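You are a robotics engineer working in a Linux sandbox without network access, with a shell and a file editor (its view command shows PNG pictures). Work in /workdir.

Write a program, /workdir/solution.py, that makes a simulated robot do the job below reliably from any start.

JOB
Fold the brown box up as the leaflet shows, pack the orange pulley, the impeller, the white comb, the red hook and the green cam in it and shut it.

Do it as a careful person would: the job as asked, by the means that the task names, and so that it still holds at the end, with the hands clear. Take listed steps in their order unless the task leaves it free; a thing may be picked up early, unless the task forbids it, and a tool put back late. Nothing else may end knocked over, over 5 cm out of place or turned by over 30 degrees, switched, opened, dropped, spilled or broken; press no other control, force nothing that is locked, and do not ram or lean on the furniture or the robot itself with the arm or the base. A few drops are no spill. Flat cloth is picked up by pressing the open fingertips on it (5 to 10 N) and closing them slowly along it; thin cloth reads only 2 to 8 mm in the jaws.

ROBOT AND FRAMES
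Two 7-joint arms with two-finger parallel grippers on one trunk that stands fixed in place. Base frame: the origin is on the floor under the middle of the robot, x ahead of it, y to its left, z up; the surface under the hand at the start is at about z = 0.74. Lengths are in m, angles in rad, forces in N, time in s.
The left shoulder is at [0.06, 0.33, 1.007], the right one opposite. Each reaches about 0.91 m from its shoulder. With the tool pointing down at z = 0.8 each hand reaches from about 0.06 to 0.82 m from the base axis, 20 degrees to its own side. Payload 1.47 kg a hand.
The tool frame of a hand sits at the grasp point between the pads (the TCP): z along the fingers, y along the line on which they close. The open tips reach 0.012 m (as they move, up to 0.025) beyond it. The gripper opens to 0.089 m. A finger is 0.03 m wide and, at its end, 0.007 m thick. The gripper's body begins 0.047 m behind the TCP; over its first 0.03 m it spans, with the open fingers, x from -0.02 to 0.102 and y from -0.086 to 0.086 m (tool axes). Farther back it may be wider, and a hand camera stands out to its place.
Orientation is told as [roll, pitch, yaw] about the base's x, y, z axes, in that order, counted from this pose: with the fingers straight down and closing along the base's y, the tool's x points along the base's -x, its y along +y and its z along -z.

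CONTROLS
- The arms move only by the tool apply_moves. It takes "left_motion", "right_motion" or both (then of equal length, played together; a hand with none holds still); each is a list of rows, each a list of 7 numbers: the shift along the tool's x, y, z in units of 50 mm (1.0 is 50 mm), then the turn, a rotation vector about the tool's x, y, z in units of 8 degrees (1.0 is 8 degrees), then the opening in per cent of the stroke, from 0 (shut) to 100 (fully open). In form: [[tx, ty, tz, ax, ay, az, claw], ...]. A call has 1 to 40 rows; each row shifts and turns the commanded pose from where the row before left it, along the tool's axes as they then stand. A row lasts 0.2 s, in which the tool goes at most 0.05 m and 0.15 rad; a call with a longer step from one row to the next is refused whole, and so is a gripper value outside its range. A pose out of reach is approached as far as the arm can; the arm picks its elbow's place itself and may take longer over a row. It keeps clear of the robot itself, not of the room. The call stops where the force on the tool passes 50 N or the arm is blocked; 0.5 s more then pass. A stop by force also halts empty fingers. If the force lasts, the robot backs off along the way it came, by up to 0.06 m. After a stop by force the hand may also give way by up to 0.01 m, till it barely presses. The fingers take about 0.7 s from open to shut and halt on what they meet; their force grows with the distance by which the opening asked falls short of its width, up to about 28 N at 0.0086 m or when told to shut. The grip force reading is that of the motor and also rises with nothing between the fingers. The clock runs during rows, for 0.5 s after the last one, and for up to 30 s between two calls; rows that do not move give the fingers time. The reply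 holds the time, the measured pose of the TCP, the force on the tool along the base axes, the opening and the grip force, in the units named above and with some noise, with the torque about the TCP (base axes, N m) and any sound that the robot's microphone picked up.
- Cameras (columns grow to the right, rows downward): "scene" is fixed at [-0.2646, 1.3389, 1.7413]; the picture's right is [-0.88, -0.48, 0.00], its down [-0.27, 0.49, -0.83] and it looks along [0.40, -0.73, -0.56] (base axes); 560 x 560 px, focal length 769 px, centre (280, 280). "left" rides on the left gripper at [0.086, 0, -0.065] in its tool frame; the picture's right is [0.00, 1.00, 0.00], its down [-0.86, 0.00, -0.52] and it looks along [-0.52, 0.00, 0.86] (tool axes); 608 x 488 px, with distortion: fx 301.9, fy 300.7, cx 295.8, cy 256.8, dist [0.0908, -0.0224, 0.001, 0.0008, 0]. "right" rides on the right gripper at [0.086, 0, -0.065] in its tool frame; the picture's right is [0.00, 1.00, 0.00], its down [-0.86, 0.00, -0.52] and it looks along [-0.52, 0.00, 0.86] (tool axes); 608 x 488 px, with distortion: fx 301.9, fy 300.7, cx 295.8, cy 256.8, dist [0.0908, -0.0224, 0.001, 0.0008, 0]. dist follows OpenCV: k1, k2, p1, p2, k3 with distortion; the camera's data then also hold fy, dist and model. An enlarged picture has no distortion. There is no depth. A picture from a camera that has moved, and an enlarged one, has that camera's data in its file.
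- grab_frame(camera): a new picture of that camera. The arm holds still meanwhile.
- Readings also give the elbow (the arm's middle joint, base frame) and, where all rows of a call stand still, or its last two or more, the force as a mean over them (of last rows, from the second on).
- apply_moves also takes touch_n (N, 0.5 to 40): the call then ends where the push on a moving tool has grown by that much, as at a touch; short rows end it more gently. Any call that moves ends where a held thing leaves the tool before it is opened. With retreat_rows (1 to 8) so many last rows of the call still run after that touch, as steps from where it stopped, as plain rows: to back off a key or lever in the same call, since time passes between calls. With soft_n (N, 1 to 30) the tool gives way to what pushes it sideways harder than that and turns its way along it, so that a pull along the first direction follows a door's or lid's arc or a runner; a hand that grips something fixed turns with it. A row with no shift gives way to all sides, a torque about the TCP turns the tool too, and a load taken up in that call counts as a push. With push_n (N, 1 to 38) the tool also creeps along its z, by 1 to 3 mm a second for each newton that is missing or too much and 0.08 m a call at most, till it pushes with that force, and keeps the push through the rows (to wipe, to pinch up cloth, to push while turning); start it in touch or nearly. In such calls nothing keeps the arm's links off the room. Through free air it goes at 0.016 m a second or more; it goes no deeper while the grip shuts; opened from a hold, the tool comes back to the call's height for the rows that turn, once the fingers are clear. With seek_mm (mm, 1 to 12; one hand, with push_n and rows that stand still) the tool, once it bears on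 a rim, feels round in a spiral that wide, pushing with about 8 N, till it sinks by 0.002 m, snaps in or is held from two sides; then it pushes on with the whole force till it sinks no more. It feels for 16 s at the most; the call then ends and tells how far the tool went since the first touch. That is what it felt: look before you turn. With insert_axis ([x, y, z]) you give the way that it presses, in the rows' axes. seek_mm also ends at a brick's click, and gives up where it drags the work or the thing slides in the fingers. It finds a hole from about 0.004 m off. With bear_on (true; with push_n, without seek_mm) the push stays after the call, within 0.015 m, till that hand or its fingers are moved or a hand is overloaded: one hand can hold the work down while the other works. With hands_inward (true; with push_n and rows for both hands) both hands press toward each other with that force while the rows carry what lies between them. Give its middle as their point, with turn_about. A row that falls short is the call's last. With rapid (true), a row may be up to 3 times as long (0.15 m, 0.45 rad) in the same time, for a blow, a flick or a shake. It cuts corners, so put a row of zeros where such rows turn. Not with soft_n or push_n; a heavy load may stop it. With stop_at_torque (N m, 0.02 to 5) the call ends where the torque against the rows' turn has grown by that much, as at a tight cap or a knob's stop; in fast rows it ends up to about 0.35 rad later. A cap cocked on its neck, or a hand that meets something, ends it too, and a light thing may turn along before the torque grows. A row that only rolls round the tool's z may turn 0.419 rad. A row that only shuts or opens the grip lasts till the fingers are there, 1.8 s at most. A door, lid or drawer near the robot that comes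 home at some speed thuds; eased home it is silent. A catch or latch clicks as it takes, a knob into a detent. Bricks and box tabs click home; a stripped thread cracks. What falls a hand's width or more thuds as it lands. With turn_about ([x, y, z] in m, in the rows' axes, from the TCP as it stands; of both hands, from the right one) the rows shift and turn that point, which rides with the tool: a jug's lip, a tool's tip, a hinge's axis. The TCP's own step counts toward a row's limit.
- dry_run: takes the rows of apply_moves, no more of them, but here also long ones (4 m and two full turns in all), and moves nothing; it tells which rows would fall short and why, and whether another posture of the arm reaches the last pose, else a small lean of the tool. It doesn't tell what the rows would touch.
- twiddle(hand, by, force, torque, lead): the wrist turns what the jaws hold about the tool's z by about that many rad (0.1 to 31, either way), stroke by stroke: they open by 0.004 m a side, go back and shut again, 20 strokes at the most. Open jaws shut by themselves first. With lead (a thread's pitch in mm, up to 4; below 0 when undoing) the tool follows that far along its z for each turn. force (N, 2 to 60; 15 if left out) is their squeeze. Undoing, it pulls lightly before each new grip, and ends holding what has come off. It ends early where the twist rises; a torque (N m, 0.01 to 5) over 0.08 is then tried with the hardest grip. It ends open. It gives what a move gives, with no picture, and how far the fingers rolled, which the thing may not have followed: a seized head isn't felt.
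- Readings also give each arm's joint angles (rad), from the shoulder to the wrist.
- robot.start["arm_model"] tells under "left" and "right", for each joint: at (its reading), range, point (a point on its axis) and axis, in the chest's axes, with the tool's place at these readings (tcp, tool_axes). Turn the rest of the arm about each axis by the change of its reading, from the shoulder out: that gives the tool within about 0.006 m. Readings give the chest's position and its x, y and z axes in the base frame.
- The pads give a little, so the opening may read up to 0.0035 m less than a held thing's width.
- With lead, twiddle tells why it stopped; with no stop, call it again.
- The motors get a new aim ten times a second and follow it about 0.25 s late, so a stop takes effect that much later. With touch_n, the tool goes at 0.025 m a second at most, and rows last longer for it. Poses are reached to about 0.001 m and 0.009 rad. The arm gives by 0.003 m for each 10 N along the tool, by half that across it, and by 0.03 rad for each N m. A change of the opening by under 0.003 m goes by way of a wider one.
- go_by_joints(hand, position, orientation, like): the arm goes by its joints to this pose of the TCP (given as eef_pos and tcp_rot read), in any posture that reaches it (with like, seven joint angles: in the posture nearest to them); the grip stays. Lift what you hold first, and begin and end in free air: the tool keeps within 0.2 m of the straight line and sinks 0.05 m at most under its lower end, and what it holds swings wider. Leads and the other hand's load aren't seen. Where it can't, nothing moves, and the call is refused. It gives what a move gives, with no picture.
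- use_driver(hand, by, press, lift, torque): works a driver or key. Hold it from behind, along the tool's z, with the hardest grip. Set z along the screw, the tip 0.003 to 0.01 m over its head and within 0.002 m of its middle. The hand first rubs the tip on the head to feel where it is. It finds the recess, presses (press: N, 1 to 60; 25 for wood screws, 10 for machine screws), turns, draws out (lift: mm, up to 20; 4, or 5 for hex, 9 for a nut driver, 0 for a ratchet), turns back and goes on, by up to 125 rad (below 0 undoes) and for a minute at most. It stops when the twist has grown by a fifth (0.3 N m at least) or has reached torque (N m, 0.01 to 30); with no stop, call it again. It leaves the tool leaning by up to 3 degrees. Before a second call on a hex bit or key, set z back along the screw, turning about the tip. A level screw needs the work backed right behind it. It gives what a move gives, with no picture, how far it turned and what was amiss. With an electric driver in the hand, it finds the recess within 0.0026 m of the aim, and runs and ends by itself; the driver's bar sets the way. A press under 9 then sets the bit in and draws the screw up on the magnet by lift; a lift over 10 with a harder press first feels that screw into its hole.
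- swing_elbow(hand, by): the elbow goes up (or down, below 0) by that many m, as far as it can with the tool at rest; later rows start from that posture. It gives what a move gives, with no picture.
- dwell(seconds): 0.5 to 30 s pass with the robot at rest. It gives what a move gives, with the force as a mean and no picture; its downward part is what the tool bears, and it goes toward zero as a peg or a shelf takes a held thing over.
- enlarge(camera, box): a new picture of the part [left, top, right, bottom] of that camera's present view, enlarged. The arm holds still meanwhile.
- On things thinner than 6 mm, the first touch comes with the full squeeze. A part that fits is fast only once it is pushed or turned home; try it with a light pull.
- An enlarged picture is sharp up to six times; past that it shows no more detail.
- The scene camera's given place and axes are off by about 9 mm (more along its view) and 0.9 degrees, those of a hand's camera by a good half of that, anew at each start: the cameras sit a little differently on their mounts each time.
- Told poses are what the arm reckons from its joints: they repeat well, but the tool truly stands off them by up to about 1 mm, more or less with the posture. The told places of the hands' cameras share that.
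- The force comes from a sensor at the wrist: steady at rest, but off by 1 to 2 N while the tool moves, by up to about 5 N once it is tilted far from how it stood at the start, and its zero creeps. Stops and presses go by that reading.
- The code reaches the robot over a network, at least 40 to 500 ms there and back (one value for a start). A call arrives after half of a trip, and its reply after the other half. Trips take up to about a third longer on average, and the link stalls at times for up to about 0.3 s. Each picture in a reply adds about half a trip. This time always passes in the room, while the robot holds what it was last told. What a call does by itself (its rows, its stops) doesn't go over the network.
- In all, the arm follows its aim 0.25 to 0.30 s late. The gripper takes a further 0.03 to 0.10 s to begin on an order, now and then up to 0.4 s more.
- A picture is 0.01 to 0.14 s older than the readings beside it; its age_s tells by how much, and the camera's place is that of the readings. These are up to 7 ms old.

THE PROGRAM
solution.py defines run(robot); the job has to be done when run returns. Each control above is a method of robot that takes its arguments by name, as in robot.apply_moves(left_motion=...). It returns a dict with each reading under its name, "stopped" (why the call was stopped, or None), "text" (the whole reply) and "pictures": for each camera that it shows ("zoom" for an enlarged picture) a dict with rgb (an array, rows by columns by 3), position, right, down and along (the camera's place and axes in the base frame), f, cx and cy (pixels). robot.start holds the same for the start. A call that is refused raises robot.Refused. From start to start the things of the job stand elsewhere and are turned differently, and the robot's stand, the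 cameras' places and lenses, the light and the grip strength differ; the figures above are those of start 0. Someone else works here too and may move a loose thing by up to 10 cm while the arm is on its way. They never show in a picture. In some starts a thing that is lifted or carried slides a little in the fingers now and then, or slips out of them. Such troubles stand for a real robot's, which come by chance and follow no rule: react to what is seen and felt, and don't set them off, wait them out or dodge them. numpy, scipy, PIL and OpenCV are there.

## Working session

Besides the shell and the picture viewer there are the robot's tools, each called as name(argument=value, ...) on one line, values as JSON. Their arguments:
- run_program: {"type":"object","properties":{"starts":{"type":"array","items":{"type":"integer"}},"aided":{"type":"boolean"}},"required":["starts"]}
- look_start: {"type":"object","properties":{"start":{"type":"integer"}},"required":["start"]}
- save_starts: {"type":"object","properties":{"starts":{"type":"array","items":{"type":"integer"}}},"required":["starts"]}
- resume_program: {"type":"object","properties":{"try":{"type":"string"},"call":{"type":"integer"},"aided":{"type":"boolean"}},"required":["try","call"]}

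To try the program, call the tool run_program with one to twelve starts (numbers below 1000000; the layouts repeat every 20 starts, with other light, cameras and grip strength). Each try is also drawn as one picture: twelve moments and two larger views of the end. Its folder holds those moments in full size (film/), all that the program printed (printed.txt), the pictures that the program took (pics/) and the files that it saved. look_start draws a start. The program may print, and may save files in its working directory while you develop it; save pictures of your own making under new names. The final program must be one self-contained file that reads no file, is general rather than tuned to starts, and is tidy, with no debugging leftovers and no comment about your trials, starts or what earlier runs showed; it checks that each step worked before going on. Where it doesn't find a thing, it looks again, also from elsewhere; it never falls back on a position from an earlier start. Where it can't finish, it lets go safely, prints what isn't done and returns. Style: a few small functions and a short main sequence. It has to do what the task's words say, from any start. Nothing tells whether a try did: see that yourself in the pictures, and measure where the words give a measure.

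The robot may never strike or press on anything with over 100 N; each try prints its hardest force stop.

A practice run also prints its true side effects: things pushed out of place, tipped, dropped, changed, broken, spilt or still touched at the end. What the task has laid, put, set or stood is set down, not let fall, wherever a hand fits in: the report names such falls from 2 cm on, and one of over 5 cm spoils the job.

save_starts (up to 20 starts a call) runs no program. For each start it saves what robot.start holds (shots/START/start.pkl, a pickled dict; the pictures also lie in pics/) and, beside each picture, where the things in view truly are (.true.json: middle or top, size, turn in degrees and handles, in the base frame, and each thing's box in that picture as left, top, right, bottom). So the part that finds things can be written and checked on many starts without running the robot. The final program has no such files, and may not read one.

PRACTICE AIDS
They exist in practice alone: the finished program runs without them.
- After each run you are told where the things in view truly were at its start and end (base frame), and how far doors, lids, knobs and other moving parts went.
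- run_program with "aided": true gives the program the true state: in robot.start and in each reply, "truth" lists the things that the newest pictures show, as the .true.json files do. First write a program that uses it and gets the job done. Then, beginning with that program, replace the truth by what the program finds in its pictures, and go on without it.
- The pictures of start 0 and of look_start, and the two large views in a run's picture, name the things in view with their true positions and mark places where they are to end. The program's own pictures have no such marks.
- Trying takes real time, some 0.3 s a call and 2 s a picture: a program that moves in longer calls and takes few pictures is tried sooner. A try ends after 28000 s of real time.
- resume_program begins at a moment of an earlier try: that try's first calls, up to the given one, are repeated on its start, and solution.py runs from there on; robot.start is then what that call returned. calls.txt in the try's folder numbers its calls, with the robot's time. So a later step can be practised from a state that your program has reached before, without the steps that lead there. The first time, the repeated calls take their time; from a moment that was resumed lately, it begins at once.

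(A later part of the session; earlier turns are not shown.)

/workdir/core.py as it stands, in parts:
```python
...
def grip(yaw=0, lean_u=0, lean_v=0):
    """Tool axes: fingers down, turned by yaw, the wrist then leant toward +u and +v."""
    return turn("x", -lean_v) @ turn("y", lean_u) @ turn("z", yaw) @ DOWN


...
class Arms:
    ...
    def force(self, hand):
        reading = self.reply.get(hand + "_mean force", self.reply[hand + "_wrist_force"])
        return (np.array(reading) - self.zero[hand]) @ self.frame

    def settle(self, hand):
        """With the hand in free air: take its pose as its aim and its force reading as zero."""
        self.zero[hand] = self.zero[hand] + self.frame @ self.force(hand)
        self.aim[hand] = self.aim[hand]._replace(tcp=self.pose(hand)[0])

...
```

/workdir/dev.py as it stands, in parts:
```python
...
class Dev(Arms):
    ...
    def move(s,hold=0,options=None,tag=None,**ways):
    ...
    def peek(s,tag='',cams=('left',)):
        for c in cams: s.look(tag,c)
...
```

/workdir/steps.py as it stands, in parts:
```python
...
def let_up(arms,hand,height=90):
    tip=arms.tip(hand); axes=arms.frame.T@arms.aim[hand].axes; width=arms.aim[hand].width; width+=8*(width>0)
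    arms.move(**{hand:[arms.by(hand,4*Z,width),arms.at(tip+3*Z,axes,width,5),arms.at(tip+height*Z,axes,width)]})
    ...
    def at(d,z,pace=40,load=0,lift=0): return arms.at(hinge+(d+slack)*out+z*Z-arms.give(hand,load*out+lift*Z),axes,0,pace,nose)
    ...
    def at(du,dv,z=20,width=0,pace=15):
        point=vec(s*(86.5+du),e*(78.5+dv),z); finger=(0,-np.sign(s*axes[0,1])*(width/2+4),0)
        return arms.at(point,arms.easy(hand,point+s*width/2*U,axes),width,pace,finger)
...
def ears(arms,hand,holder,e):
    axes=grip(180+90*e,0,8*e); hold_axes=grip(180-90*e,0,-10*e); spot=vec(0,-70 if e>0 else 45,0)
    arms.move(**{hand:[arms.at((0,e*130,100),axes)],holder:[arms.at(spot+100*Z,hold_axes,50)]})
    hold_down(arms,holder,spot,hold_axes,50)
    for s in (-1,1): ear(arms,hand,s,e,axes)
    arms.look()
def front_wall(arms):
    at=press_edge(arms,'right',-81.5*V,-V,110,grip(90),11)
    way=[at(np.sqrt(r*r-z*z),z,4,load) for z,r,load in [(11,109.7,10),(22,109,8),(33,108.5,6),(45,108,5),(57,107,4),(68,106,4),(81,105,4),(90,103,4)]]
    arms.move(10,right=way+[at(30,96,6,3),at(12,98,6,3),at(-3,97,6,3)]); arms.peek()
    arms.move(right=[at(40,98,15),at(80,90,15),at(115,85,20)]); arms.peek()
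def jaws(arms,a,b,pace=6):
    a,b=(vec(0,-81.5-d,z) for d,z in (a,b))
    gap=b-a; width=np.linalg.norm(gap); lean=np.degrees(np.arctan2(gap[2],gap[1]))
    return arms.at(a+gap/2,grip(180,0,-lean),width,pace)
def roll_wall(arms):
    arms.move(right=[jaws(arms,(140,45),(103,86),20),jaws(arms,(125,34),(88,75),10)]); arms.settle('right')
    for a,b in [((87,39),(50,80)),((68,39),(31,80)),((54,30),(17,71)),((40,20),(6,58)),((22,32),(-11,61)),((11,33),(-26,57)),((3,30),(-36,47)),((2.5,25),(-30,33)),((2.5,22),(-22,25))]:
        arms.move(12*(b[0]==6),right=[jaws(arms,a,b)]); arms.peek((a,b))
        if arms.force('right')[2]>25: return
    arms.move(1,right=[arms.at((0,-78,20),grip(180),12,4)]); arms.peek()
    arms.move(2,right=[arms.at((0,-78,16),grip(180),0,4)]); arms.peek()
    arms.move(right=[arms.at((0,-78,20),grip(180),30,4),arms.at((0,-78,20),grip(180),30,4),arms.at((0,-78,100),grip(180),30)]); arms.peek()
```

resume_program(try="runs/037_start10", call=60, aided=true)

```text
start 10: the program crashed; ended at 210 s after 20 calls; force stops 0; side effects: order box is still touched; order box front is still touched; order box inner is still touched; picture: runs/039_start10/film.png
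truly, at the start (base frame, m): brown box middle [0.4, 0.18, 0.741], turned 1.0 degrees; orange pulley middle [0.331, -0.085, 0.748], turned 23.0 degrees; brown box inside top [0.4, 0.182, 0.743], turned 1.0 degrees; impeller middle [0.444, -0.093, 0.748], turned 101.0 degrees; white comb middle [0.584, 0.038, 0.748], turned -97.0 degrees; red hook middle [0.455, -0.177, 0.748], turned 105.0 degrees; green cam middle [0.368, -0.194, 0.748], turned -44.0 degrees; brown box right side middle [0.513, 0.182, 0.741], turned to -0.0 degrees (shut 90.0, open 0.0); brown box right back ear middle [0.511, 0.29, 0.741], turned to 0.0 degrees (shut 90.0, open 0.0); brown box back wall middle [0.398, 0.288, 0.741], turned to -0.0 degrees (shut 90.0, open 0.0); yellow plug middle [0.434, -0.276, 0.745], turned -90.0 degrees; brown box right front ear middle [0.516, 0.075, 0.741], turned to -0.0 degrees (shut 90.0, open 0.0); brown box right lid wing middle [0.498, 0.397, 0.741], turned to 0.0 degrees (shut 90.0, open 0.0); brown box front wall middle [0.403, 0.072, 0.741], turned to -0.0 degrees (shut 90.0, open 0.0); yellow plug middle [0.434, -0.324, 0.745], turned -90.0 degrees; brown box lid middle [0.396, 0.391, 0.741], turned to 0.0 degrees (shut 90.0, open 0.0)
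truly, at the end (base frame, m): brown box middle [0.4, 0.182, 0.741], turned 1.0 degrees; orange pulley middle [0.331, -0.085, 0.748], turned 23.0 degrees; brown box inside top [0.4, 0.183, 0.743], turned 1.0 degrees; impeller middle [0.444, -0.093, 0.748], turned 101.0 degrees; white comb middle [0.584, 0.038, 0.748], turned -97.0 degrees; red hook middle [0.455, -0.177, 0.748], turned 105.0 degrees; green cam middle [0.368, -0.194, 0.748], turned -44.0 degrees; brown box wall top middle [0.401, 0.106, 0.796], turned to 58.9 degrees (shut 90.0, open 0.0); brown box inner wall middle [0.4, 0.134, 0.805], turned to 11.5 degrees (shut 90.0, open 0.0); brown box front wall middle [0.401, 0.101, 0.768], turned to 92.9 degrees (shut 90.0, open 0.0); brown box back wall middle [0.398, 0.29, 0.742], turned to 0.2 degrees (shut 90.0, open 0.0); brown box right front ear middle [0.464, 0.114, 0.772], turned to 109.5 degrees (shut 90.0, open 0.0); brown box left back ear middle [0.336, 0.261, 0.772], turned to 84.7 degrees (shut 90.0, open 0.0); brown box left front ear middle [0.337, 0.112, 0.772], turned to 109.5 degrees (shut 90.0, open 0.0); brown box right back ear middle [0.46, 0.264, 0.772], turned to 83.9 degrees (shut 90.0, open 0.0); brown box left side middle [0.309, 0.18, 0.768], turned to 80.4 degrees (shut 90.0, open 0.0)
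truly, parts that move: brown box right side turns from 90 (shut) to 0 (open) degrees: -0 at the start, -0 to 150.9 on the way, 78.7 at the end; brown box right back ear turns from 90 (shut) to 0 (open) degrees: 0 at the start, -43.6 to 150.5 on the way, 83.9 at the end; brown box back wall turns from 90 (shut) to 0 (open) degrees: -0 at the start, -0.8 to 0.2 on the way, 0.2 at the end; brown box right front ear turns from 90 (shut) to 0 (open) degrees: -0 at the start, -43.7 to 149.4 on the way, 109.5 at the end; brown box right lid wing turns from 90 (shut) to 0 (open) degrees: 0 at the start, 0 to 0 on the way, 0 at the end; brown box front wall turns from 90 (shut) to 0 (open) degrees: -0 at the start, -0 to 94.5 on the way, 92.9 at the end; brown box lid turns from 90 (shut) to 0 (open) degrees: 0 at the start, -0.1 to 0 on the way, -0.1 at the end; brown box left front ear turns from 90 (shut) to 0 (open) degrees: -0 at the start, -40.7 to 152.8 on the way, 109.5 at the end
[190.7] roll_wall:52 R(0.7 -187.9 54.7) e(1 0 0) F(1 -0 -0) w55.6
[192.9] roll_wall:54 R(1.2 -151.4 62.4) e(1 -1 3) F(0 -3 4) w55.9
   LOOK ((87, 39), (50, 80)) ([0.0, 1.0, 1.0], 1.0, 0) fw49 iw6 ls79 wt22
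[194.7] roll_wall:54 R(0.9 -132.2 60.2) e(1 -1 1) F(0 -1 0) w55.6
   LOOK ((68, 39), (31, 80)) ([0.0, 1.0, 1.0], 1.0, 0) fw63 iw4 lfe85 ls79 wt19
[196.2] roll_wall:54 R(0.9 -117.9 50.9) e(1 -1 0) F(-1 -1 1) w55.6
   LOOK ((54, 30), (17, 71)) ([0.0, 1.0, 1.0], 1.0, 0) fw74 iw3 lfe86 ls79 wt18
[200.2] roll_wall:54 R(0.7 -105.4 40.1) e(1 -1 1) F(0 -2 1) w50.8
   LOOK ((40, 20), (6, 58)) ([0.0, 1.0, 1.0], 1.0, 0) fw85 iw2 lfe88 ls79 wt17
[202.6] roll_wall:54 R(0.5 -88.4 47.8) e(0 -1 1) F(-1 -3 2) w44.8
   LOOK ((22, 32), (-11, 61)) ([0.0, 1.0, 1.0], 1.0, 0) fw93 iw2 lfe103 ls79 wt17
[204.2] roll_wall:54 R(1.3 -75.4 48.2) e(1 -1 3) F(-0 -3 4) w45.9
   LOOK ((11, 33), (-26, 57)) ([1.0, 1.0, 1.0], 1.0, 0) fw94 iw6 lfe116 ls78 wt28
[205.7] roll_wall:54 R(1.5 -66.3 41.6) e(1 -1 3) F(-1 -2 5) w46.7
   LOOK ((3, 30), (-36, 47)) ([1.0, 1.0, 1.0], 1.0, 0) fw94 iw8 lfe114 ls78 wt31
[207.1] roll_wall:54 R(1.9 -68.0 36.3) e(2 -0 7) F(-0 -1 11) w36.7
   LOOK ((2.5, 25), (-30, 33)) ([1.0, 1.0, 1.0], 1.0, 0) fw94 iw11 lfe111 ls78 wt47
[208.9] roll_wall:54 R(2.3 -70.5 33.8) e(2 1 10) F(-3 -3 18) w32.1
   LOOK ((2.5, 22), (-22, 25)) ([1.0, 1.0, 1.0], 1.0, 0) fw94 iw12 lfe112 ls79 wt56
[210.4] roll_wall:56 R(2.4 -71.2 34.8) e(0 0 0) F(0 -0 3) w32.1 stopped in row 3 (right hand): the held thing left the tool; the commanded pose is now the measured one
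Traceback (most recent call last):
  File "solution.py", line 6, in run
    roll_wall(a)
    ~~~~~~~~~^^^
  File "/workdir/steps.py", line 56, in roll_wall
    arms.move(1,right=[arms.at((0,-78,20),grip(180),12,4)]); arms.peek()
    ~~~~~~~~~^^^^^^^^^^^^^^^^^^^^^^^^^^^^^^^^^^^^^^^^^^^^^^
  File "/workdir/dev.py", line 24, in move
    try: super().move(hold,options,**ways); ok=True
         ~~~~~~~~~~~~^^^^^^^^^^^^^^^^^^^^^
  File "/workdir/core.py", line 112, in move
    raise Snag("a move was cut short")
core.Snag: a move was cut short
```

```bash
cd /workdir && python3 - <<'E'
s=open('steps.py').read()
a=s.index('def roll_wall')
s=s[:a]+'''def roll_wall(arms):
    arms.move(right=[jaws(arms,(138,50),(103,85),20),jaws(arms,(123,40),(88,75),10)]); arms.settle('right')
    arms.move(right=[jaws(arms,(88,50),(53,85)),jaws(arms,(53,60),(18,95)),jaws(arms,(25,62),(-10,97))]); arms.peek()
    for a,b in [((13,49),(-24,84)),((7,40),(-27,68)),((5,35),(-24,57)),((4,30),(-21,50)),((3,27),(-21,40)),((2.5,22),(-19,28))]:
        arms.move(right=[jaws(arms,a,b)]); arms.peek((a,b))
        if arms.force('right')[2]>32: return
    arms.move(1,right=[arms.at((0,-78,18),grip(180),12,4)]); arms.peek()
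    arms.move(2,right=[arms.at((0,-78,15),grip(180),0,4)]); arms.peek()
    arms.move(right=[arms.at((0,-78,18),grip(180),30,4),arms.at((0,-78,20),grip(180),30,4),arms.at((0,-78,100),grip(180),30)]); arms.peek()
'''
open('steps.py','w').write(s)
E
cat > solution.py <<'E'
import sys; sys.path.insert(0,'/workdir')
from dev import *
from steps import *
def run(robot):
    a=Dev(robot,10,(399,181,1)); a.verbose=False
    ears(a,'left','right',1); let_up(a,'right'); ears(a,'right','left',-1); a.peek()
    a.hide=('lbe','rbe','rfe')
    a.move(right=[a.at((0,-215,100),grip(90))])
    front_wall(a); a.verbose=True; roll_wall(a)
E
sed -n 20,31p runs/037_start10/calls.txt
```

```text
20 56.1 s apply_moves
21 62.2 s apply_moves
22 62.4 s grab_frame
23 64.4 s apply_moves
24 67.5 s apply_moves
25 67.7 s enlarge
26 69.5 s apply_moves
27 71.0 s apply_moves
28 74.1 s apply_moves
29 76.1 s apply_moves
30 77.4 s apply_moves
31 80.3 s apply_moves
```

```bash
cd /workdir && cat solution.py && cat core.py && cat dev.py
```

```text
import sys; sys.path.insert(0,'/workdir')
from dev import *
from steps import *
def run(robot):
    a=Dev(robot,10,(399,181,1)); a.verbose=False
    ears(a,'left','right',1); let_up(a,'right'); ears(a,'right','left',-1); a.peek()
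    a.hide=('lbe','rbe','rfe')
    a.move(right=[a.at((0,-215,100),grip(90))])
    front_wall(a); a.verbose=True; roll_wall(a)
import numpy as np
from collections import namedtuple
from scipy.spatial.transform import Rotation

DOWN = np.diag([-1.0, 1.0, -1.0])
STROKE = 88.9
HANDS = ("left", "right")
SHOULDER = {"left": (60, 330, 1007), "right": (60, -330, 1007)}
JOINT_GIVE = np.array([0.6, 1.1, 1.6, 0.7, 0, 0.65, 0])
U, V, Z = np.eye(3)
Stop = namedtuple("Stop", "tcp axes width pace")


def vec(*a):
    return np.array(a, float)


def turn(axis, degrees):
    return Rotation.from_euler(axis, degrees, degrees=True).as_matrix()


def polar(degrees):
    return np.cos(np.radians(degrees)), np.sin(np.radians(degrees))


def grip(yaw=0, lean_u=0, lean_v=0):
    """Tool axes: fingers down, turned by yaw, the wrist then leant toward +u and +v."""
    return turn("x", -lean_v) @ turn("y", lean_u) @ turn("z", yaw) @ DOWN


def finger_reach(width):
    """How far the finger tips stand beyond the TCP at this opening."""
    return np.sqrt(55 ** 2 - (width / 2 - 9) ** 2) - 30.04


class Snag(Exception):
    """A step didn't go as it should."""


class Arms:
    """Both hands, moved by way points that are given in mm in the frame of the box."""

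    def __init__(self, robot):
        self.robot, self.reply, self.model = robot, robot.start, robot.start.get("arm_model")
        self.origin, self.frame = vec(0, 0, 740), np.eye(3)
        self.aim, self.zero = {}, {h: np.zeros(3) for h in HANDS}
        for hand in HANDS:
            self.aim[hand] = Stop(*self.pose(hand), self.width(hand), 0)

    def set_frame(self, x, y, yaw):
        self.origin[:2], self.frame = (x, y), turn("z", yaw)

    def to_base(self, point):
        return self.origin + np.asarray(point, float) @ self.frame.T

    def to_box(self, point):
        return (np.asarray(point, float) - self.origin) @ self.frame

    def pose(self, hand):
        axes = Rotation.from_euler("xyz", self.reply[hand + "_tcp_rot"]).as_matrix() @ DOWN
        return 1000 * np.array(self.reply[hand + "_eef_pos"]), axes

    def width(self, hand):
        return 1000 * self.reply[hand + "_width"]

    def tip(self, hand, offset=(0, 0, 0)):
        tcp, axes = self.pose(hand)
        return self.to_box(tcp + axes @ (vec(0, 0, finger_reach(self.width(hand))) + offset))

    def force(self, hand):
        reading = self.reply.get(hand + "_mean force", self.reply[hand + "_wrist_force"])
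        return (np.array(reading) - self.zero[hand]) @ self.frame

    def settle(self, hand):
        """With the hand in free air: take its pose as its aim and its force reading as zero."""
        self.zero[hand] = self.zero[hand] + self.frame @ self.force(hand)
        self.aim[hand] = self.aim[hand]._replace(tcp=self.pose(hand)[0])

    def resync(self, hand):
        self.aim[hand] = Stop(*self.pose(hand), self.aim[hand].width, 0)

    def at(self, point, axes, width=0, pace=40, offset=(0, 0, 0)):
        """Way point that puts the middle of the tips, or a point offset from it, at this point."""
        axes = self.frame @ axes
        return Stop(self.to_base(point) - axes @ (vec(0, 0, finger_reach(width)) + offset), axes, width, pace)

    def easy(self, hand, point, axes):
        """The tool axes, leant as far as needed to keep the wrist well within the arm's reach."""
        arm = np.asarray(point) - 271 * axes[:, 2] - self.to_box(SHOULDER[hand])
        span = np.linalg.norm(arm)
        tilt = (np.clip(span, 285, 670) - span) / 271
        return Rotation.from_rotvec(tilt * np.cross(Z, arm) / span).as_matrix() @ axes

    def by(self, hand, shift=(0, 0, 0), width=None, pace=40):
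        """Way point at this shift from the hand's present aim."""
        aim = self.aim[hand]
        return Stop(aim.tcp + self.frame @ shift, aim.axes, aim.width if width is None else width, pace)

    def move(self, hold=0, options=None, **ways):
        """Runs the hands' way points together; says whether all of them were reached."""
        steps = self.interpolate(ways, hold)
        for first in range(0, len(next(iter(steps.values()))), 40):
            rows = {}
            for hand, stops in steps.items():
                part = stops[first:first + 40]
                rows[hand + "_motion"] = [row(a, b) for a, b in zip([self.aim[hand]] + part, part)]
                self.aim[hand] = part[-1]
            self.reply = self.robot.apply_moves(**rows, **(options or {}))
            if self.reply["stopped"] or "out of reach" in self.reply["text"]:
                for hand in HANDS if self.reply["stopped"] else ways:
                    self.resync(hand)
                raise Snag("a move was cut short")

    def interpolate(self, ways, hold):
        steps = {hand: [self.aim[hand]] for hand in ways}
        for stops in zip(*ways.values()):
            legs = [(steps[h][-1], s, Rotation.from_matrix(steps[h][-1].axes.T @ s.axes).as_rotvec())
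                    for h, s in zip(ways, stops)]
            count = max(max(np.linalg.norm(b.tcp - a.tcp) / b.pace, np.linalg.norm(spin) / 0.14) for a, b, spin in legs)
            count = max(1, int(np.ceil(count - 1e-6)))
            for hand, (a, b, spin) in zip(ways, legs):
                steps[hand] += [Stop(a.tcp + t * (b.tcp - a.tcp), a.axes @ Rotation.from_rotvec(t * spin).as_matrix(),
                                     a.width + t * (b.width - a.width), 0) for t in np.arange(1, count + 1) / count]
        return {hand: stops[1:] + stops[-1:] * hold for hand, stops in steps.items()}

    def give(self, hand, force):
        """How far the arm, as it now stands, yields when the work pushes on the tool with this force."""
        model = self.model[hand]
        rotation, shift, joints = np.eye(3), np.zeros(3), []
        bends = np.array(self.reply[hand + "_joint angles"]) - model["at"]
        for point, axis, bend in zip(np.array(model["point"]), np.array(model["axis"]), bends):
            joints.append((rotation @ point + shift, rotation @ axis))
            spin = Rotation.from_rotvec(axis * bend).as_matrix()
            rotation, shift = rotation @ spin, shift + rotation @ (point - spin @ point)
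        tcp = rotation @ model["tcp"] + shift
        levers = np.array([np.cross(axis, tcp - point) for point, axis in joints]) @ self.frame
        return 0.2 * force + (JOINT_GIVE * (levers @ force)) @ levers

    def bear(self, hand, force):
        """Shifts the aim of a hand that is in touch until the work pushes back with this force."""
        for _ in range(2):
            miss = self.force(hand) - force
            if np.linalg.norm(miss) < 4:
                break
            self.move(1, **{hand: [self.by(hand, self.give(hand, miss), pace=4)]})

    def roll(self, hand, degrees):
        """Turns a hand about its own axis, anticlockwise as seen from above."""
        count = int(np.ceil(abs(degrees) / 23))
        aim = self.aim[hand]
        rows = [[0, 0, 0, 0, 0, -degrees / count / 8, min(100, 100 * aim.width / STROKE)]] * count
        self.reply = self.robot.apply_moves(**{hand + "_motion": rows})
        self.aim[hand] = aim._replace(axes=aim.axes @ turn("z", -degrees))


def row(a, b):
    spin = Rotation.from_matrix(a.axes.T @ b.axes).as_rotvec(degrees=True)
    return [*(a.axes.T @ (b.tcp - a.tcp) / 50).tolist(), *(spin / 8).tolist(), float(np.clip(100 * b.width / STROKE, 0, 100))]
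import sys,json,pickle,inspect
from core import *
np.set_printoptions(precision=3,suppress=True,linewidth=200)
class Dev(Arms):
    verbose=True; hide=(); stepwise=False
    def __init__(s,robot,src=None,frame=None):
        super().__init__(robot); s.T={}
        if s.model is None: s.model=pickle.load(open(f'/workdir/shots/{src}/start.pkl','rb'))['arm_model']
        if src is None: s.scene=robot.start['pictures']['scene']; s.take(robot.start,True)
        else:
            s.scene=pickle.load(open(f'/workdir/shots/{src}/start.pkl','rb'))['pictures']['scene']
            s.take({'truth':json.load(open(f'/workdir/shots/{src}/pics/000_scene.true.json'))['things']},True)
        if frame is not None: s.set_frame(*frame)
    def take(s,r,set=False):
        T={t['name']:t for t in r.get('truth',[])}; s.T.update(T); b=T.get('brown box')
        if set and b: s.set_frame(b['centre'][0]*1000,b['centre'][1]*1000,b['yaw'])
        return T
    def move(s,hold=0,options=None,tag=None,**ways):
        if s.stepwise and len(ways)==1 and len(next(iter(ways.values())))>1:
            (h,w),=ways.items()
            for k,p in enumerate(w): s.move(hold if k==len(w)-1 else 0,options,**{h:[p]}); s.stepwise is not True and s.peek(k,s.stepwise)
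            return
        ok=False
        try: super().move(hold,options,**ways); ok=True
        finally:
          if s.verbose or not ok or tag: s.show(tag or '%s:%d'%(lambda f:(f.function,f.lineno))([f for f in inspect.stack(0)[1:] if f.function not in('push','move')][0]),list(ways))
    def show(s,tag,hs=HANDS):
        r=s.reply; o=f"[{r['t']}] {tag}"; f=lambda v,n=0:'('+' '.join(f'{x:.{n}f}' for x in v)+')'
        for h in hs:
            o+=f" {h[0].upper()}{f(s.tip(h),1)} e{f((s.pose(h)[0]-s.aim[h].tcp)@s.frame)} F{f(s.force(h))}"+(f" w{s.width(h):.1f}" if s.width(h)>0.2 else '')
        extra=[l for l in r['text'].split('\n') if l and not l.startswith(('stops so far','left_','right_','chest','t:','left joints','right joints'))]
        print(o,*[e[:200] for e in extra])
    def peek(s,tag='',cams=('left',)):
        for c in cams: s.look(tag,c)
    def look(s,tag='',cam='scene',half=220,mid=(0,40,20),set=False):
        if cam=='scene':
            c=s.scene; d=s.to_base(mid)/1000-c['position']; z=d@c['along']; x=c['f']*(d@c['right'])/z+c['cx']; y=c['f']*(d@c['down'])/z+c['cy']; k=c['f']*half/1000/z
            r=s.robot.enlarge(camera='scene',box=[int(max(0,x-k)),int(max(0,y-k)),int(min(560,x+k)),int(min(560,y+k))])
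        else: r=s.robot.grab_frame(camera=cam)
        T=s.take(r); b=T.get('brown box')
        short=lambda n:''.join(w[0] for w in n.split()[2:])
        print('   LOOK',tag,(s.to_box(np.array(b['centre'])*1000).round(0).tolist(),b['yaw'],b['tilt']) if b else '',' '.join(short(n)+str(round(t['now'])) for n,t in sorted(T.items()) if 'now' in t and abs(t['now'])>1.4 and short(n) not in s.hide))
        if set: s.take(r,True); print('   frame',s.origin,b and b['yaw'])
        return r
```

```bash
cd /workdir && cat steps.py && ls runs | tail -5
```

```text
from core import *
def hold_down(arms,hand,point,axes,width=0,brace=(0,0,0)):
    force=25*Z+brace
    arms.move(**{hand:[arms.at(point+85*Z,axes,width),arms.at(point+12*Z,axes,width)]}); arms.settle(hand)
    arms.move(1,**{hand:[arms.at(point+3*Z,axes,width,4),arms.at(point+3*Z-0.8*arms.give(hand,force),axes,width,4)]})
    arms.bear(hand,force)
def let_up(arms,hand,height=90):
    tip=arms.tip(hand); axes=arms.frame.T@arms.aim[hand].axes; width=arms.aim[hand].width; width+=8*(width>0)
    arms.move(**{hand:[arms.by(hand,4*Z,width),arms.at(tip+3*Z,axes,width,5),arms.at(tip+height*Z,axes,width)]})
def press_edge(arms,hand,hinge,out,length,axes,newtons):
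    """Sets a shut hand on the table and presses it against a flap's edge; gives a maker of way points."""
    nose=(-15*np.sign(axes[:,0]@out),4*np.sign(-axes[2,1]),0); slack=0
    def at(d,z,pace=40,load=0,lift=0): return arms.at(hinge+(d+slack)*out+z*Z-arms.give(hand,load*out+lift*Z),axes,0,pace,nose)
    arms.move(**{hand:[at(length+7,85),at(length+7,6)]}); arms.settle(hand)
    arms.move(1,**{hand:[at(length+7,-0.7,3),at(length,-0.7,3),at(length,-0.7,2.5,newtons)]})
    arms.bear(hand,newtons*out+2*Z)
    slack=(arms.aim[hand].tcp-at(length,0,0,newtons).tcp)@arms.frame@out
    return at
def fold_side(arms,s):
    out=s*U; hand,holder=HANDS[::s]
    hold_down(arms,holder,-45*out,grip(90-90*s,0,-25*s),0,-4*out)
    at=press_edge(arms,hand,86.5*out,out,53,grip(90+90*s,0,15*s),13)
    way=[at(53*c,53*n,4,13) for c,n in map(polar,(8,16,24,32))]+[at(61,28,8),at(61,1,15),at(53,1,5,10)]
    way+=[at(53*c,53*n-10,6,10) for c,n in map(polar,range(20,56,7))]
    way+=[at(42*c+1.5*n,42*n-1.5*c,10,6) for c,n in map(polar,np.linspace(70,130,5))]
    arms.move(22,**{hand:way+[at(-37,25,4,10,10)]}); arms.peek(cams=(holder,))
    arms.move(**{hand:[at(-15,50,15),at(10,90,20)]})
    let_up(arms,holder); arms.look(set=True)
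def ear(arms,hand,s,e,axes):
    def at(du,dv,z=20,width=0,pace=15):
        point=vec(s*(86.5+du),e*(78.5+dv),z); finger=(0,-np.sign(s*axes[0,1])*(width/2+4),0)
        return arms.at(point,arms.easy(hand,point+s*width/2*U,axes),width,pace,finger)
    way=[at(48,35,90,pace=40),at(48,35,pace=25),at(48,35),at(18,58),at(0,61),at(-23,55),at(-40,38),at(-42,34,20,76,1.2),at(-46,15,20,76),at(-42,-10,20,76),at(-24,-25,20,26,3)]
    arms.move(12,**{hand:way})
    arms.move(**{hand:[at(-76,-25,20,84,8),at(-66,-25,20,84,6),at(-66,-25,90,84,30)]})
def ears(arms,hand,holder,e):
    axes=grip(180+90*e,0,8*e); hold_axes=grip(180-90*e,0,-10*e); spot=vec(0,-70 if e>0 else 45,0)
    arms.move(**{hand:[arms.at((0,e*130,100),axes)],holder:[arms.at(spot+100*Z,hold_axes,50)]})
    hold_down(arms,holder,spot,hold_axes,50)
    for s in (-1,1): ear(arms,hand,s,e,axes)
    arms.look()
def front_wall(arms):
    at=press_edge(arms,'right',-81.5*V,-V,110,grip(90),11)
    way=[at(np.sqrt(r*r-z*z),z,4,load) for z,r,load in [(11,109.7,10),(22,109,8),(33,108.5,6),(45,108,5),(57,107,4),(68,106,4),(81,105,4),(90,103,4)]]
    arms.move(10,right=way+[at(30,96,6,3),at(12,98,6,3),at(-3,97,6,3)]); arms.peek()
    arms.move(right=[at(40,98,15),at(80,90,15),at(115,85,20)]); arms.peek()
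def jaws(arms,a,b,pace=6):
    a,b=(vec(0,-81.5-d,z) for d,z in (a,b))
    gap=b-a; width=np.linalg.norm(gap); lean=np.degrees(np.arctan2(gap[2],gap[1]))
    return arms.at(a+gap/2,grip(180,0,-lean),width,pace)
def roll_wall(arms):
    arms.move(right=[jaws(arms,(138,50),(103,85),20),jaws(arms,(123,40),(88,75),10)]); arms.settle('right')
    arms.move(right=[jaws(arms,(88,50),(53,85)),jaws(arms,(53,60),(18,95)),jaws(arms,(25,62),(-10,97))]); arms.peek()
    for a,b in [((13,49),(-24,84)),((7,40),(-27,68)),((5,35),(-24,57)),((4,30),(-21,50)),((3,27),(-21,40)),((2.5,22),(-19,28))]:
        arms.move(right=[jaws(arms,a,b)]); arms.peek((a,b))
        if arms.force('right')[2]>32: return
    arms.move(1,right=[arms.at((0,-78,18),grip(180),12,4)]); arms.peek()
    arms.move(2,right=[arms.at((0,-78,15),grip(180),0,4)]); arms.peek()
    arms.move(right=[arms.at((0,-78,18),grip(180),30,4),arms.at((0,-78,20),grip(180),30,4),arms.at((0,-78,100),grip(180),30)]); arms.peek()
035_start10
036_start10
037_start10
038_start10
039_start10
```

resume_program(try="runs/037_start10", call=28, aided=true)

```text
start 10: the program crashed; ended at 202 s after 42 calls; force stops 0; side effects: order box is still touched; order box front is still touched; order box inner is still touched; picture: runs/040_start10/film.png
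truly, at the start (base frame, m): brown box middle [0.4, 0.18, 0.741], turned 1.0 degrees; orange pulley middle [0.331, -0.085, 0.748], turned 23.0 degrees; brown box inside top [0.4, 0.182, 0.743], turned 1.0 degrees; impeller middle [0.444, -0.093, 0.748], turned 101.0 degrees; white comb middle [0.584, 0.038, 0.748], turned -97.0 degrees; red hook middle [0.455, -0.177, 0.748], turned 105.0 degrees; green cam middle [0.368, -0.194, 0.748], turned -44.0 degrees; brown box right side middle [0.513, 0.182, 0.741], turned to -0.0 degrees (shut 90.0, open 0.0); brown box right back ear middle [0.511, 0.29, 0.741], turned to 0.0 degrees (shut 90.0, open 0.0); brown box back wall middle [0.398, 0.288, 0.741], turned to -0.0 degrees (shut 90.0, open 0.0); yellow plug middle [0.434, -0.276, 0.745], turned -90.0 degrees; brown box right front ear middle [0.516, 0.075, 0.741], turned to -0.0 degrees (shut 90.0, open 0.0); brown box right lid wing middle [0.498, 0.397, 0.741], turned to 0.0 degrees (shut 90.0, open 0.0); brown box front wall middle [0.403, 0.072, 0.741], turned to -0.0 degrees (shut 90.0, open 0.0); yellow plug middle [0.434, -0.324, 0.745], turned -90.0 degrees; brown box lid middle [0.396, 0.391, 0.741], turned to 0.0 degrees (shut 90.0, open 0.0)
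truly, at the end (base frame, m): brown box middle [0.4, 0.181, 0.741], turned 1.0 degrees; orange pulley middle [0.331, -0.085, 0.748], turned 23.0 degrees; brown box inside top [0.4, 0.183, 0.743], turned 1.0 degrees; impeller middle [0.444, -0.093, 0.748], turned 101.0 degrees; red hook middle [0.455, -0.177, 0.748], turned 105.0 degrees; green cam middle [0.368, -0.194, 0.748], turned -44.0 degrees; brown box wall top middle [0.402, 0.099, 0.795], turned to 90.5 degrees (shut 90.0, open 0.0); brown box front wall middle [0.402, 0.098, 0.768], turned to 86.0 degrees (shut 90.0, open 0.0); brown box inner wall middle [0.401, 0.129, 0.792], turned to 8.8 degrees (shut 90.0, open 0.0); brown box back wall middle [0.398, 0.289, 0.742], turned to 0.2 degrees (shut 90.0, open 0.0); brown box left back ear middle [0.341, 0.26, 0.768], turned to 87.0 degrees (shut 90.0, open 0.0); brown box right back ear middle [0.456, 0.263, 0.768], turned to 85.3 degrees (shut 90.0, open 0.0); brown box left front ear middle [0.344, 0.102, 0.769], turned to 89.3 degrees (shut 90.0, open 0.0); brown box right front ear middle [0.459, 0.104, 0.769], turned to 89.3 degrees (shut 90.0, open 0.0); brown box left side middle [0.313, 0.18, 0.768], turned to 89.0 degrees (shut 90.0, open 0.0); brown box right side middle [0.487, 0.183, 0.768], turned to 89.0 degrees (shut 90.0, open 0.0)
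truly, parts that move: brown box right side turns from 90 (shut) to 0 (open) degrees: -0 at the start, -0 to 150.9 on the way, 89 at the end; brown box right back ear turns from 90 (shut) to 0 (open) degrees: 0 at the start, -43.6 to 151.9 on the way, 85.3 at the end; brown box back wall turns from 90 (shut) to 0 (open) degrees: -0 at the start, -1.2 to 0.2 on the way, 0.2 at the end; brown box right front ear turns from 90 (shut) to 0 (open) degrees: -0 at the start, -43.7 to 152.1 on the way, 89.3 at the end; brown box right lid wing turns from 90 (shut) to 0 (open) degrees: 0 at the start, 0 to 0 on the way, 0 at the end; brown box front wall turns from 90 (shut) to 0 (open) degrees: -0 at the start, -0 to 90.8 on the way, 86 at the end; brown box lid turns from 90 (shut) to 0 (open) degrees: 0 at the start, -0.2 to 0 on the way, -0.2 at the end; brown box left front ear turns from 90 (shut) to 0 (open) degrees: -0 at the start, -40.7 to 152.9 on the way, 89.3 at the end
   LOOK  ([0.0, 0.0, 3.0], 1.0, 1) lfe-18 ls84 rbe85 rfe-18 rs86
   LOOK  ([1.0, -0.0, 1.0], 1.0, 0) lbe87 lfe86 ls84 rbe85 rfe85 rs85
   LOOK  ([1.0, -0.0, 1.0], 1.0, 0) lbe87 lfe86 ls84 rbe85 rfe85 rs85
   LOOK  ([1.0, -0.0, 1.0], 1.0, 0) fw76 iw9 lfe87 ls83 rs85 wt30
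   LOOK  ([1.0, -0.0, 1.0], 1.0, 0) fw38 lfe86 ls83 rs85 wt15
[190.0] roll_wall:52 R(-1.2 -187.3 57.9) e(-1 -0 0) F(0 -1 -1) w49.7
[194.6] roll_wall:53 R(-0.8 -89.5 78.8) e(-1 -1 -1) F(1 -1 1) w49.7
   LOOK  ([1.0, -0.0, 1.0], 1.0, 0) fw86 iw4 lfe89 ls83 wt22
[196.9] roll_wall:55 R(-0.2 -76.6 66.8) e(-0 -1 0) F(1 -2 3) w51.3
   LOOK ((13, 49), (-24, 84)) ([1.0, -0.0, 1.0], 1.0, 0) fw91 iw9 lfe93 ls83 wt32
[198.3] roll_wall:55 R(-0.6 -70.7 57.1) e(-1 1 3) F(1 1 6) w44.8
   LOOK ((7, 40), (-27, 68)) ([1.0, -0.0, 1.0], 1.0, 0) fw91 iw12 lfe95 ls83 wt49
[199.7] roll_wall:55 R(-0.7 -71.2 48.1) e(-1 1 2) F(-0 1 5) w37.5
   LOOK ((5, 35), (-24, 57)) ([1.0, -0.0, 1.0], 1.0, 0) fw84 iw12 lfe90 ls86 wt77
[201.5] roll_wall:55 R(-0.5 -71.7 43.1) e(0 0 0) F(1 2 3) w32.7 stopped in row 2 (right hand): the held thing left the tool; the commanded pose is now the measured one
Traceback (most recent call last):
  File "solution.py", line 9, in run
    front_wall(a); a.verbose=True; roll_wall(a)
                                   ~~~~~~~~~^^^
  File "/workdir/steps.py", line 55, in roll_wall
    arms.move(right=[jaws(arms,a,b)]); arms.peek((a,b))
    ~~~~~~~~~^^^^^^^^^^^^^^^^^^^^^^^^
  File "/workdir/dev.py", line 24, in move
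    try: super().move(hold,options,**ways); ok=True
         ~~~~~~~~~~~~^^^^^^^^^^^^^^^^^^^^^
  File "/workdir/core.py", line 112, in move
    raise Snag("a move was cut short")
core.Snag: a move was cut short
```

View /workdir/runs/040_start10/film.png

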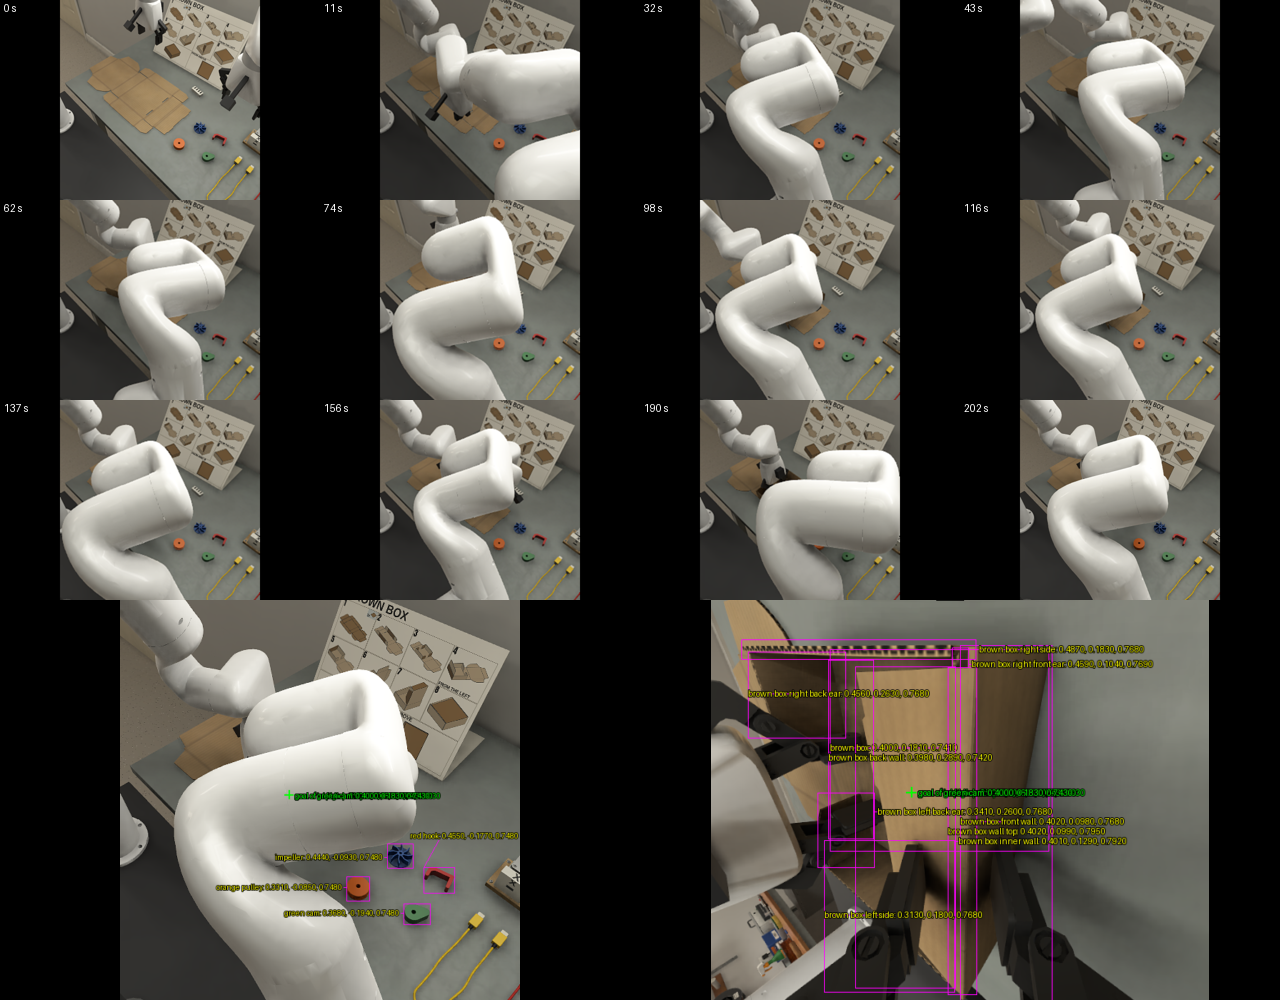

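```bash
cd /workdir && tail -25 runs/040_start10/calls.txt && ls runs/040_start10/pics | tail -12
```

```text
46 143.9 s apply_moves
47 146.4 s apply_moves
48 155.7 s apply_moves
49 162.8 s apply_moves
50 165.4 s apply_moves
51 165.6 s enlarge
52 165.8 s grab_frame
53 167.7 s apply_moves
54 169.0 s apply_moves
55 171.5 s apply_moves
56 180.3 s apply_moves
57 183.4 s apply_moves
58 183.6 s grab_frame
59 186.0 s apply_moves
60 186.2 s grab_frame
61 190.0 s apply_moves
62 194.6 s apply_moves
63 194.7 s grab_frame
64 196.9 s apply_moves
65 197.1 s grab_frame
66 198.3 s apply_moves
67 198.5 s grab_frame
68 199.7 s apply_moves
69 199.9 s grab_frame
70 201.5 s apply_moves
081_left.json
081_left.png
083_left.json
083_left.png
087_left.json
087_left.png
089_left.json
089_left.png
091_left.json
091_left.png
093_left.json
093_left.png
```

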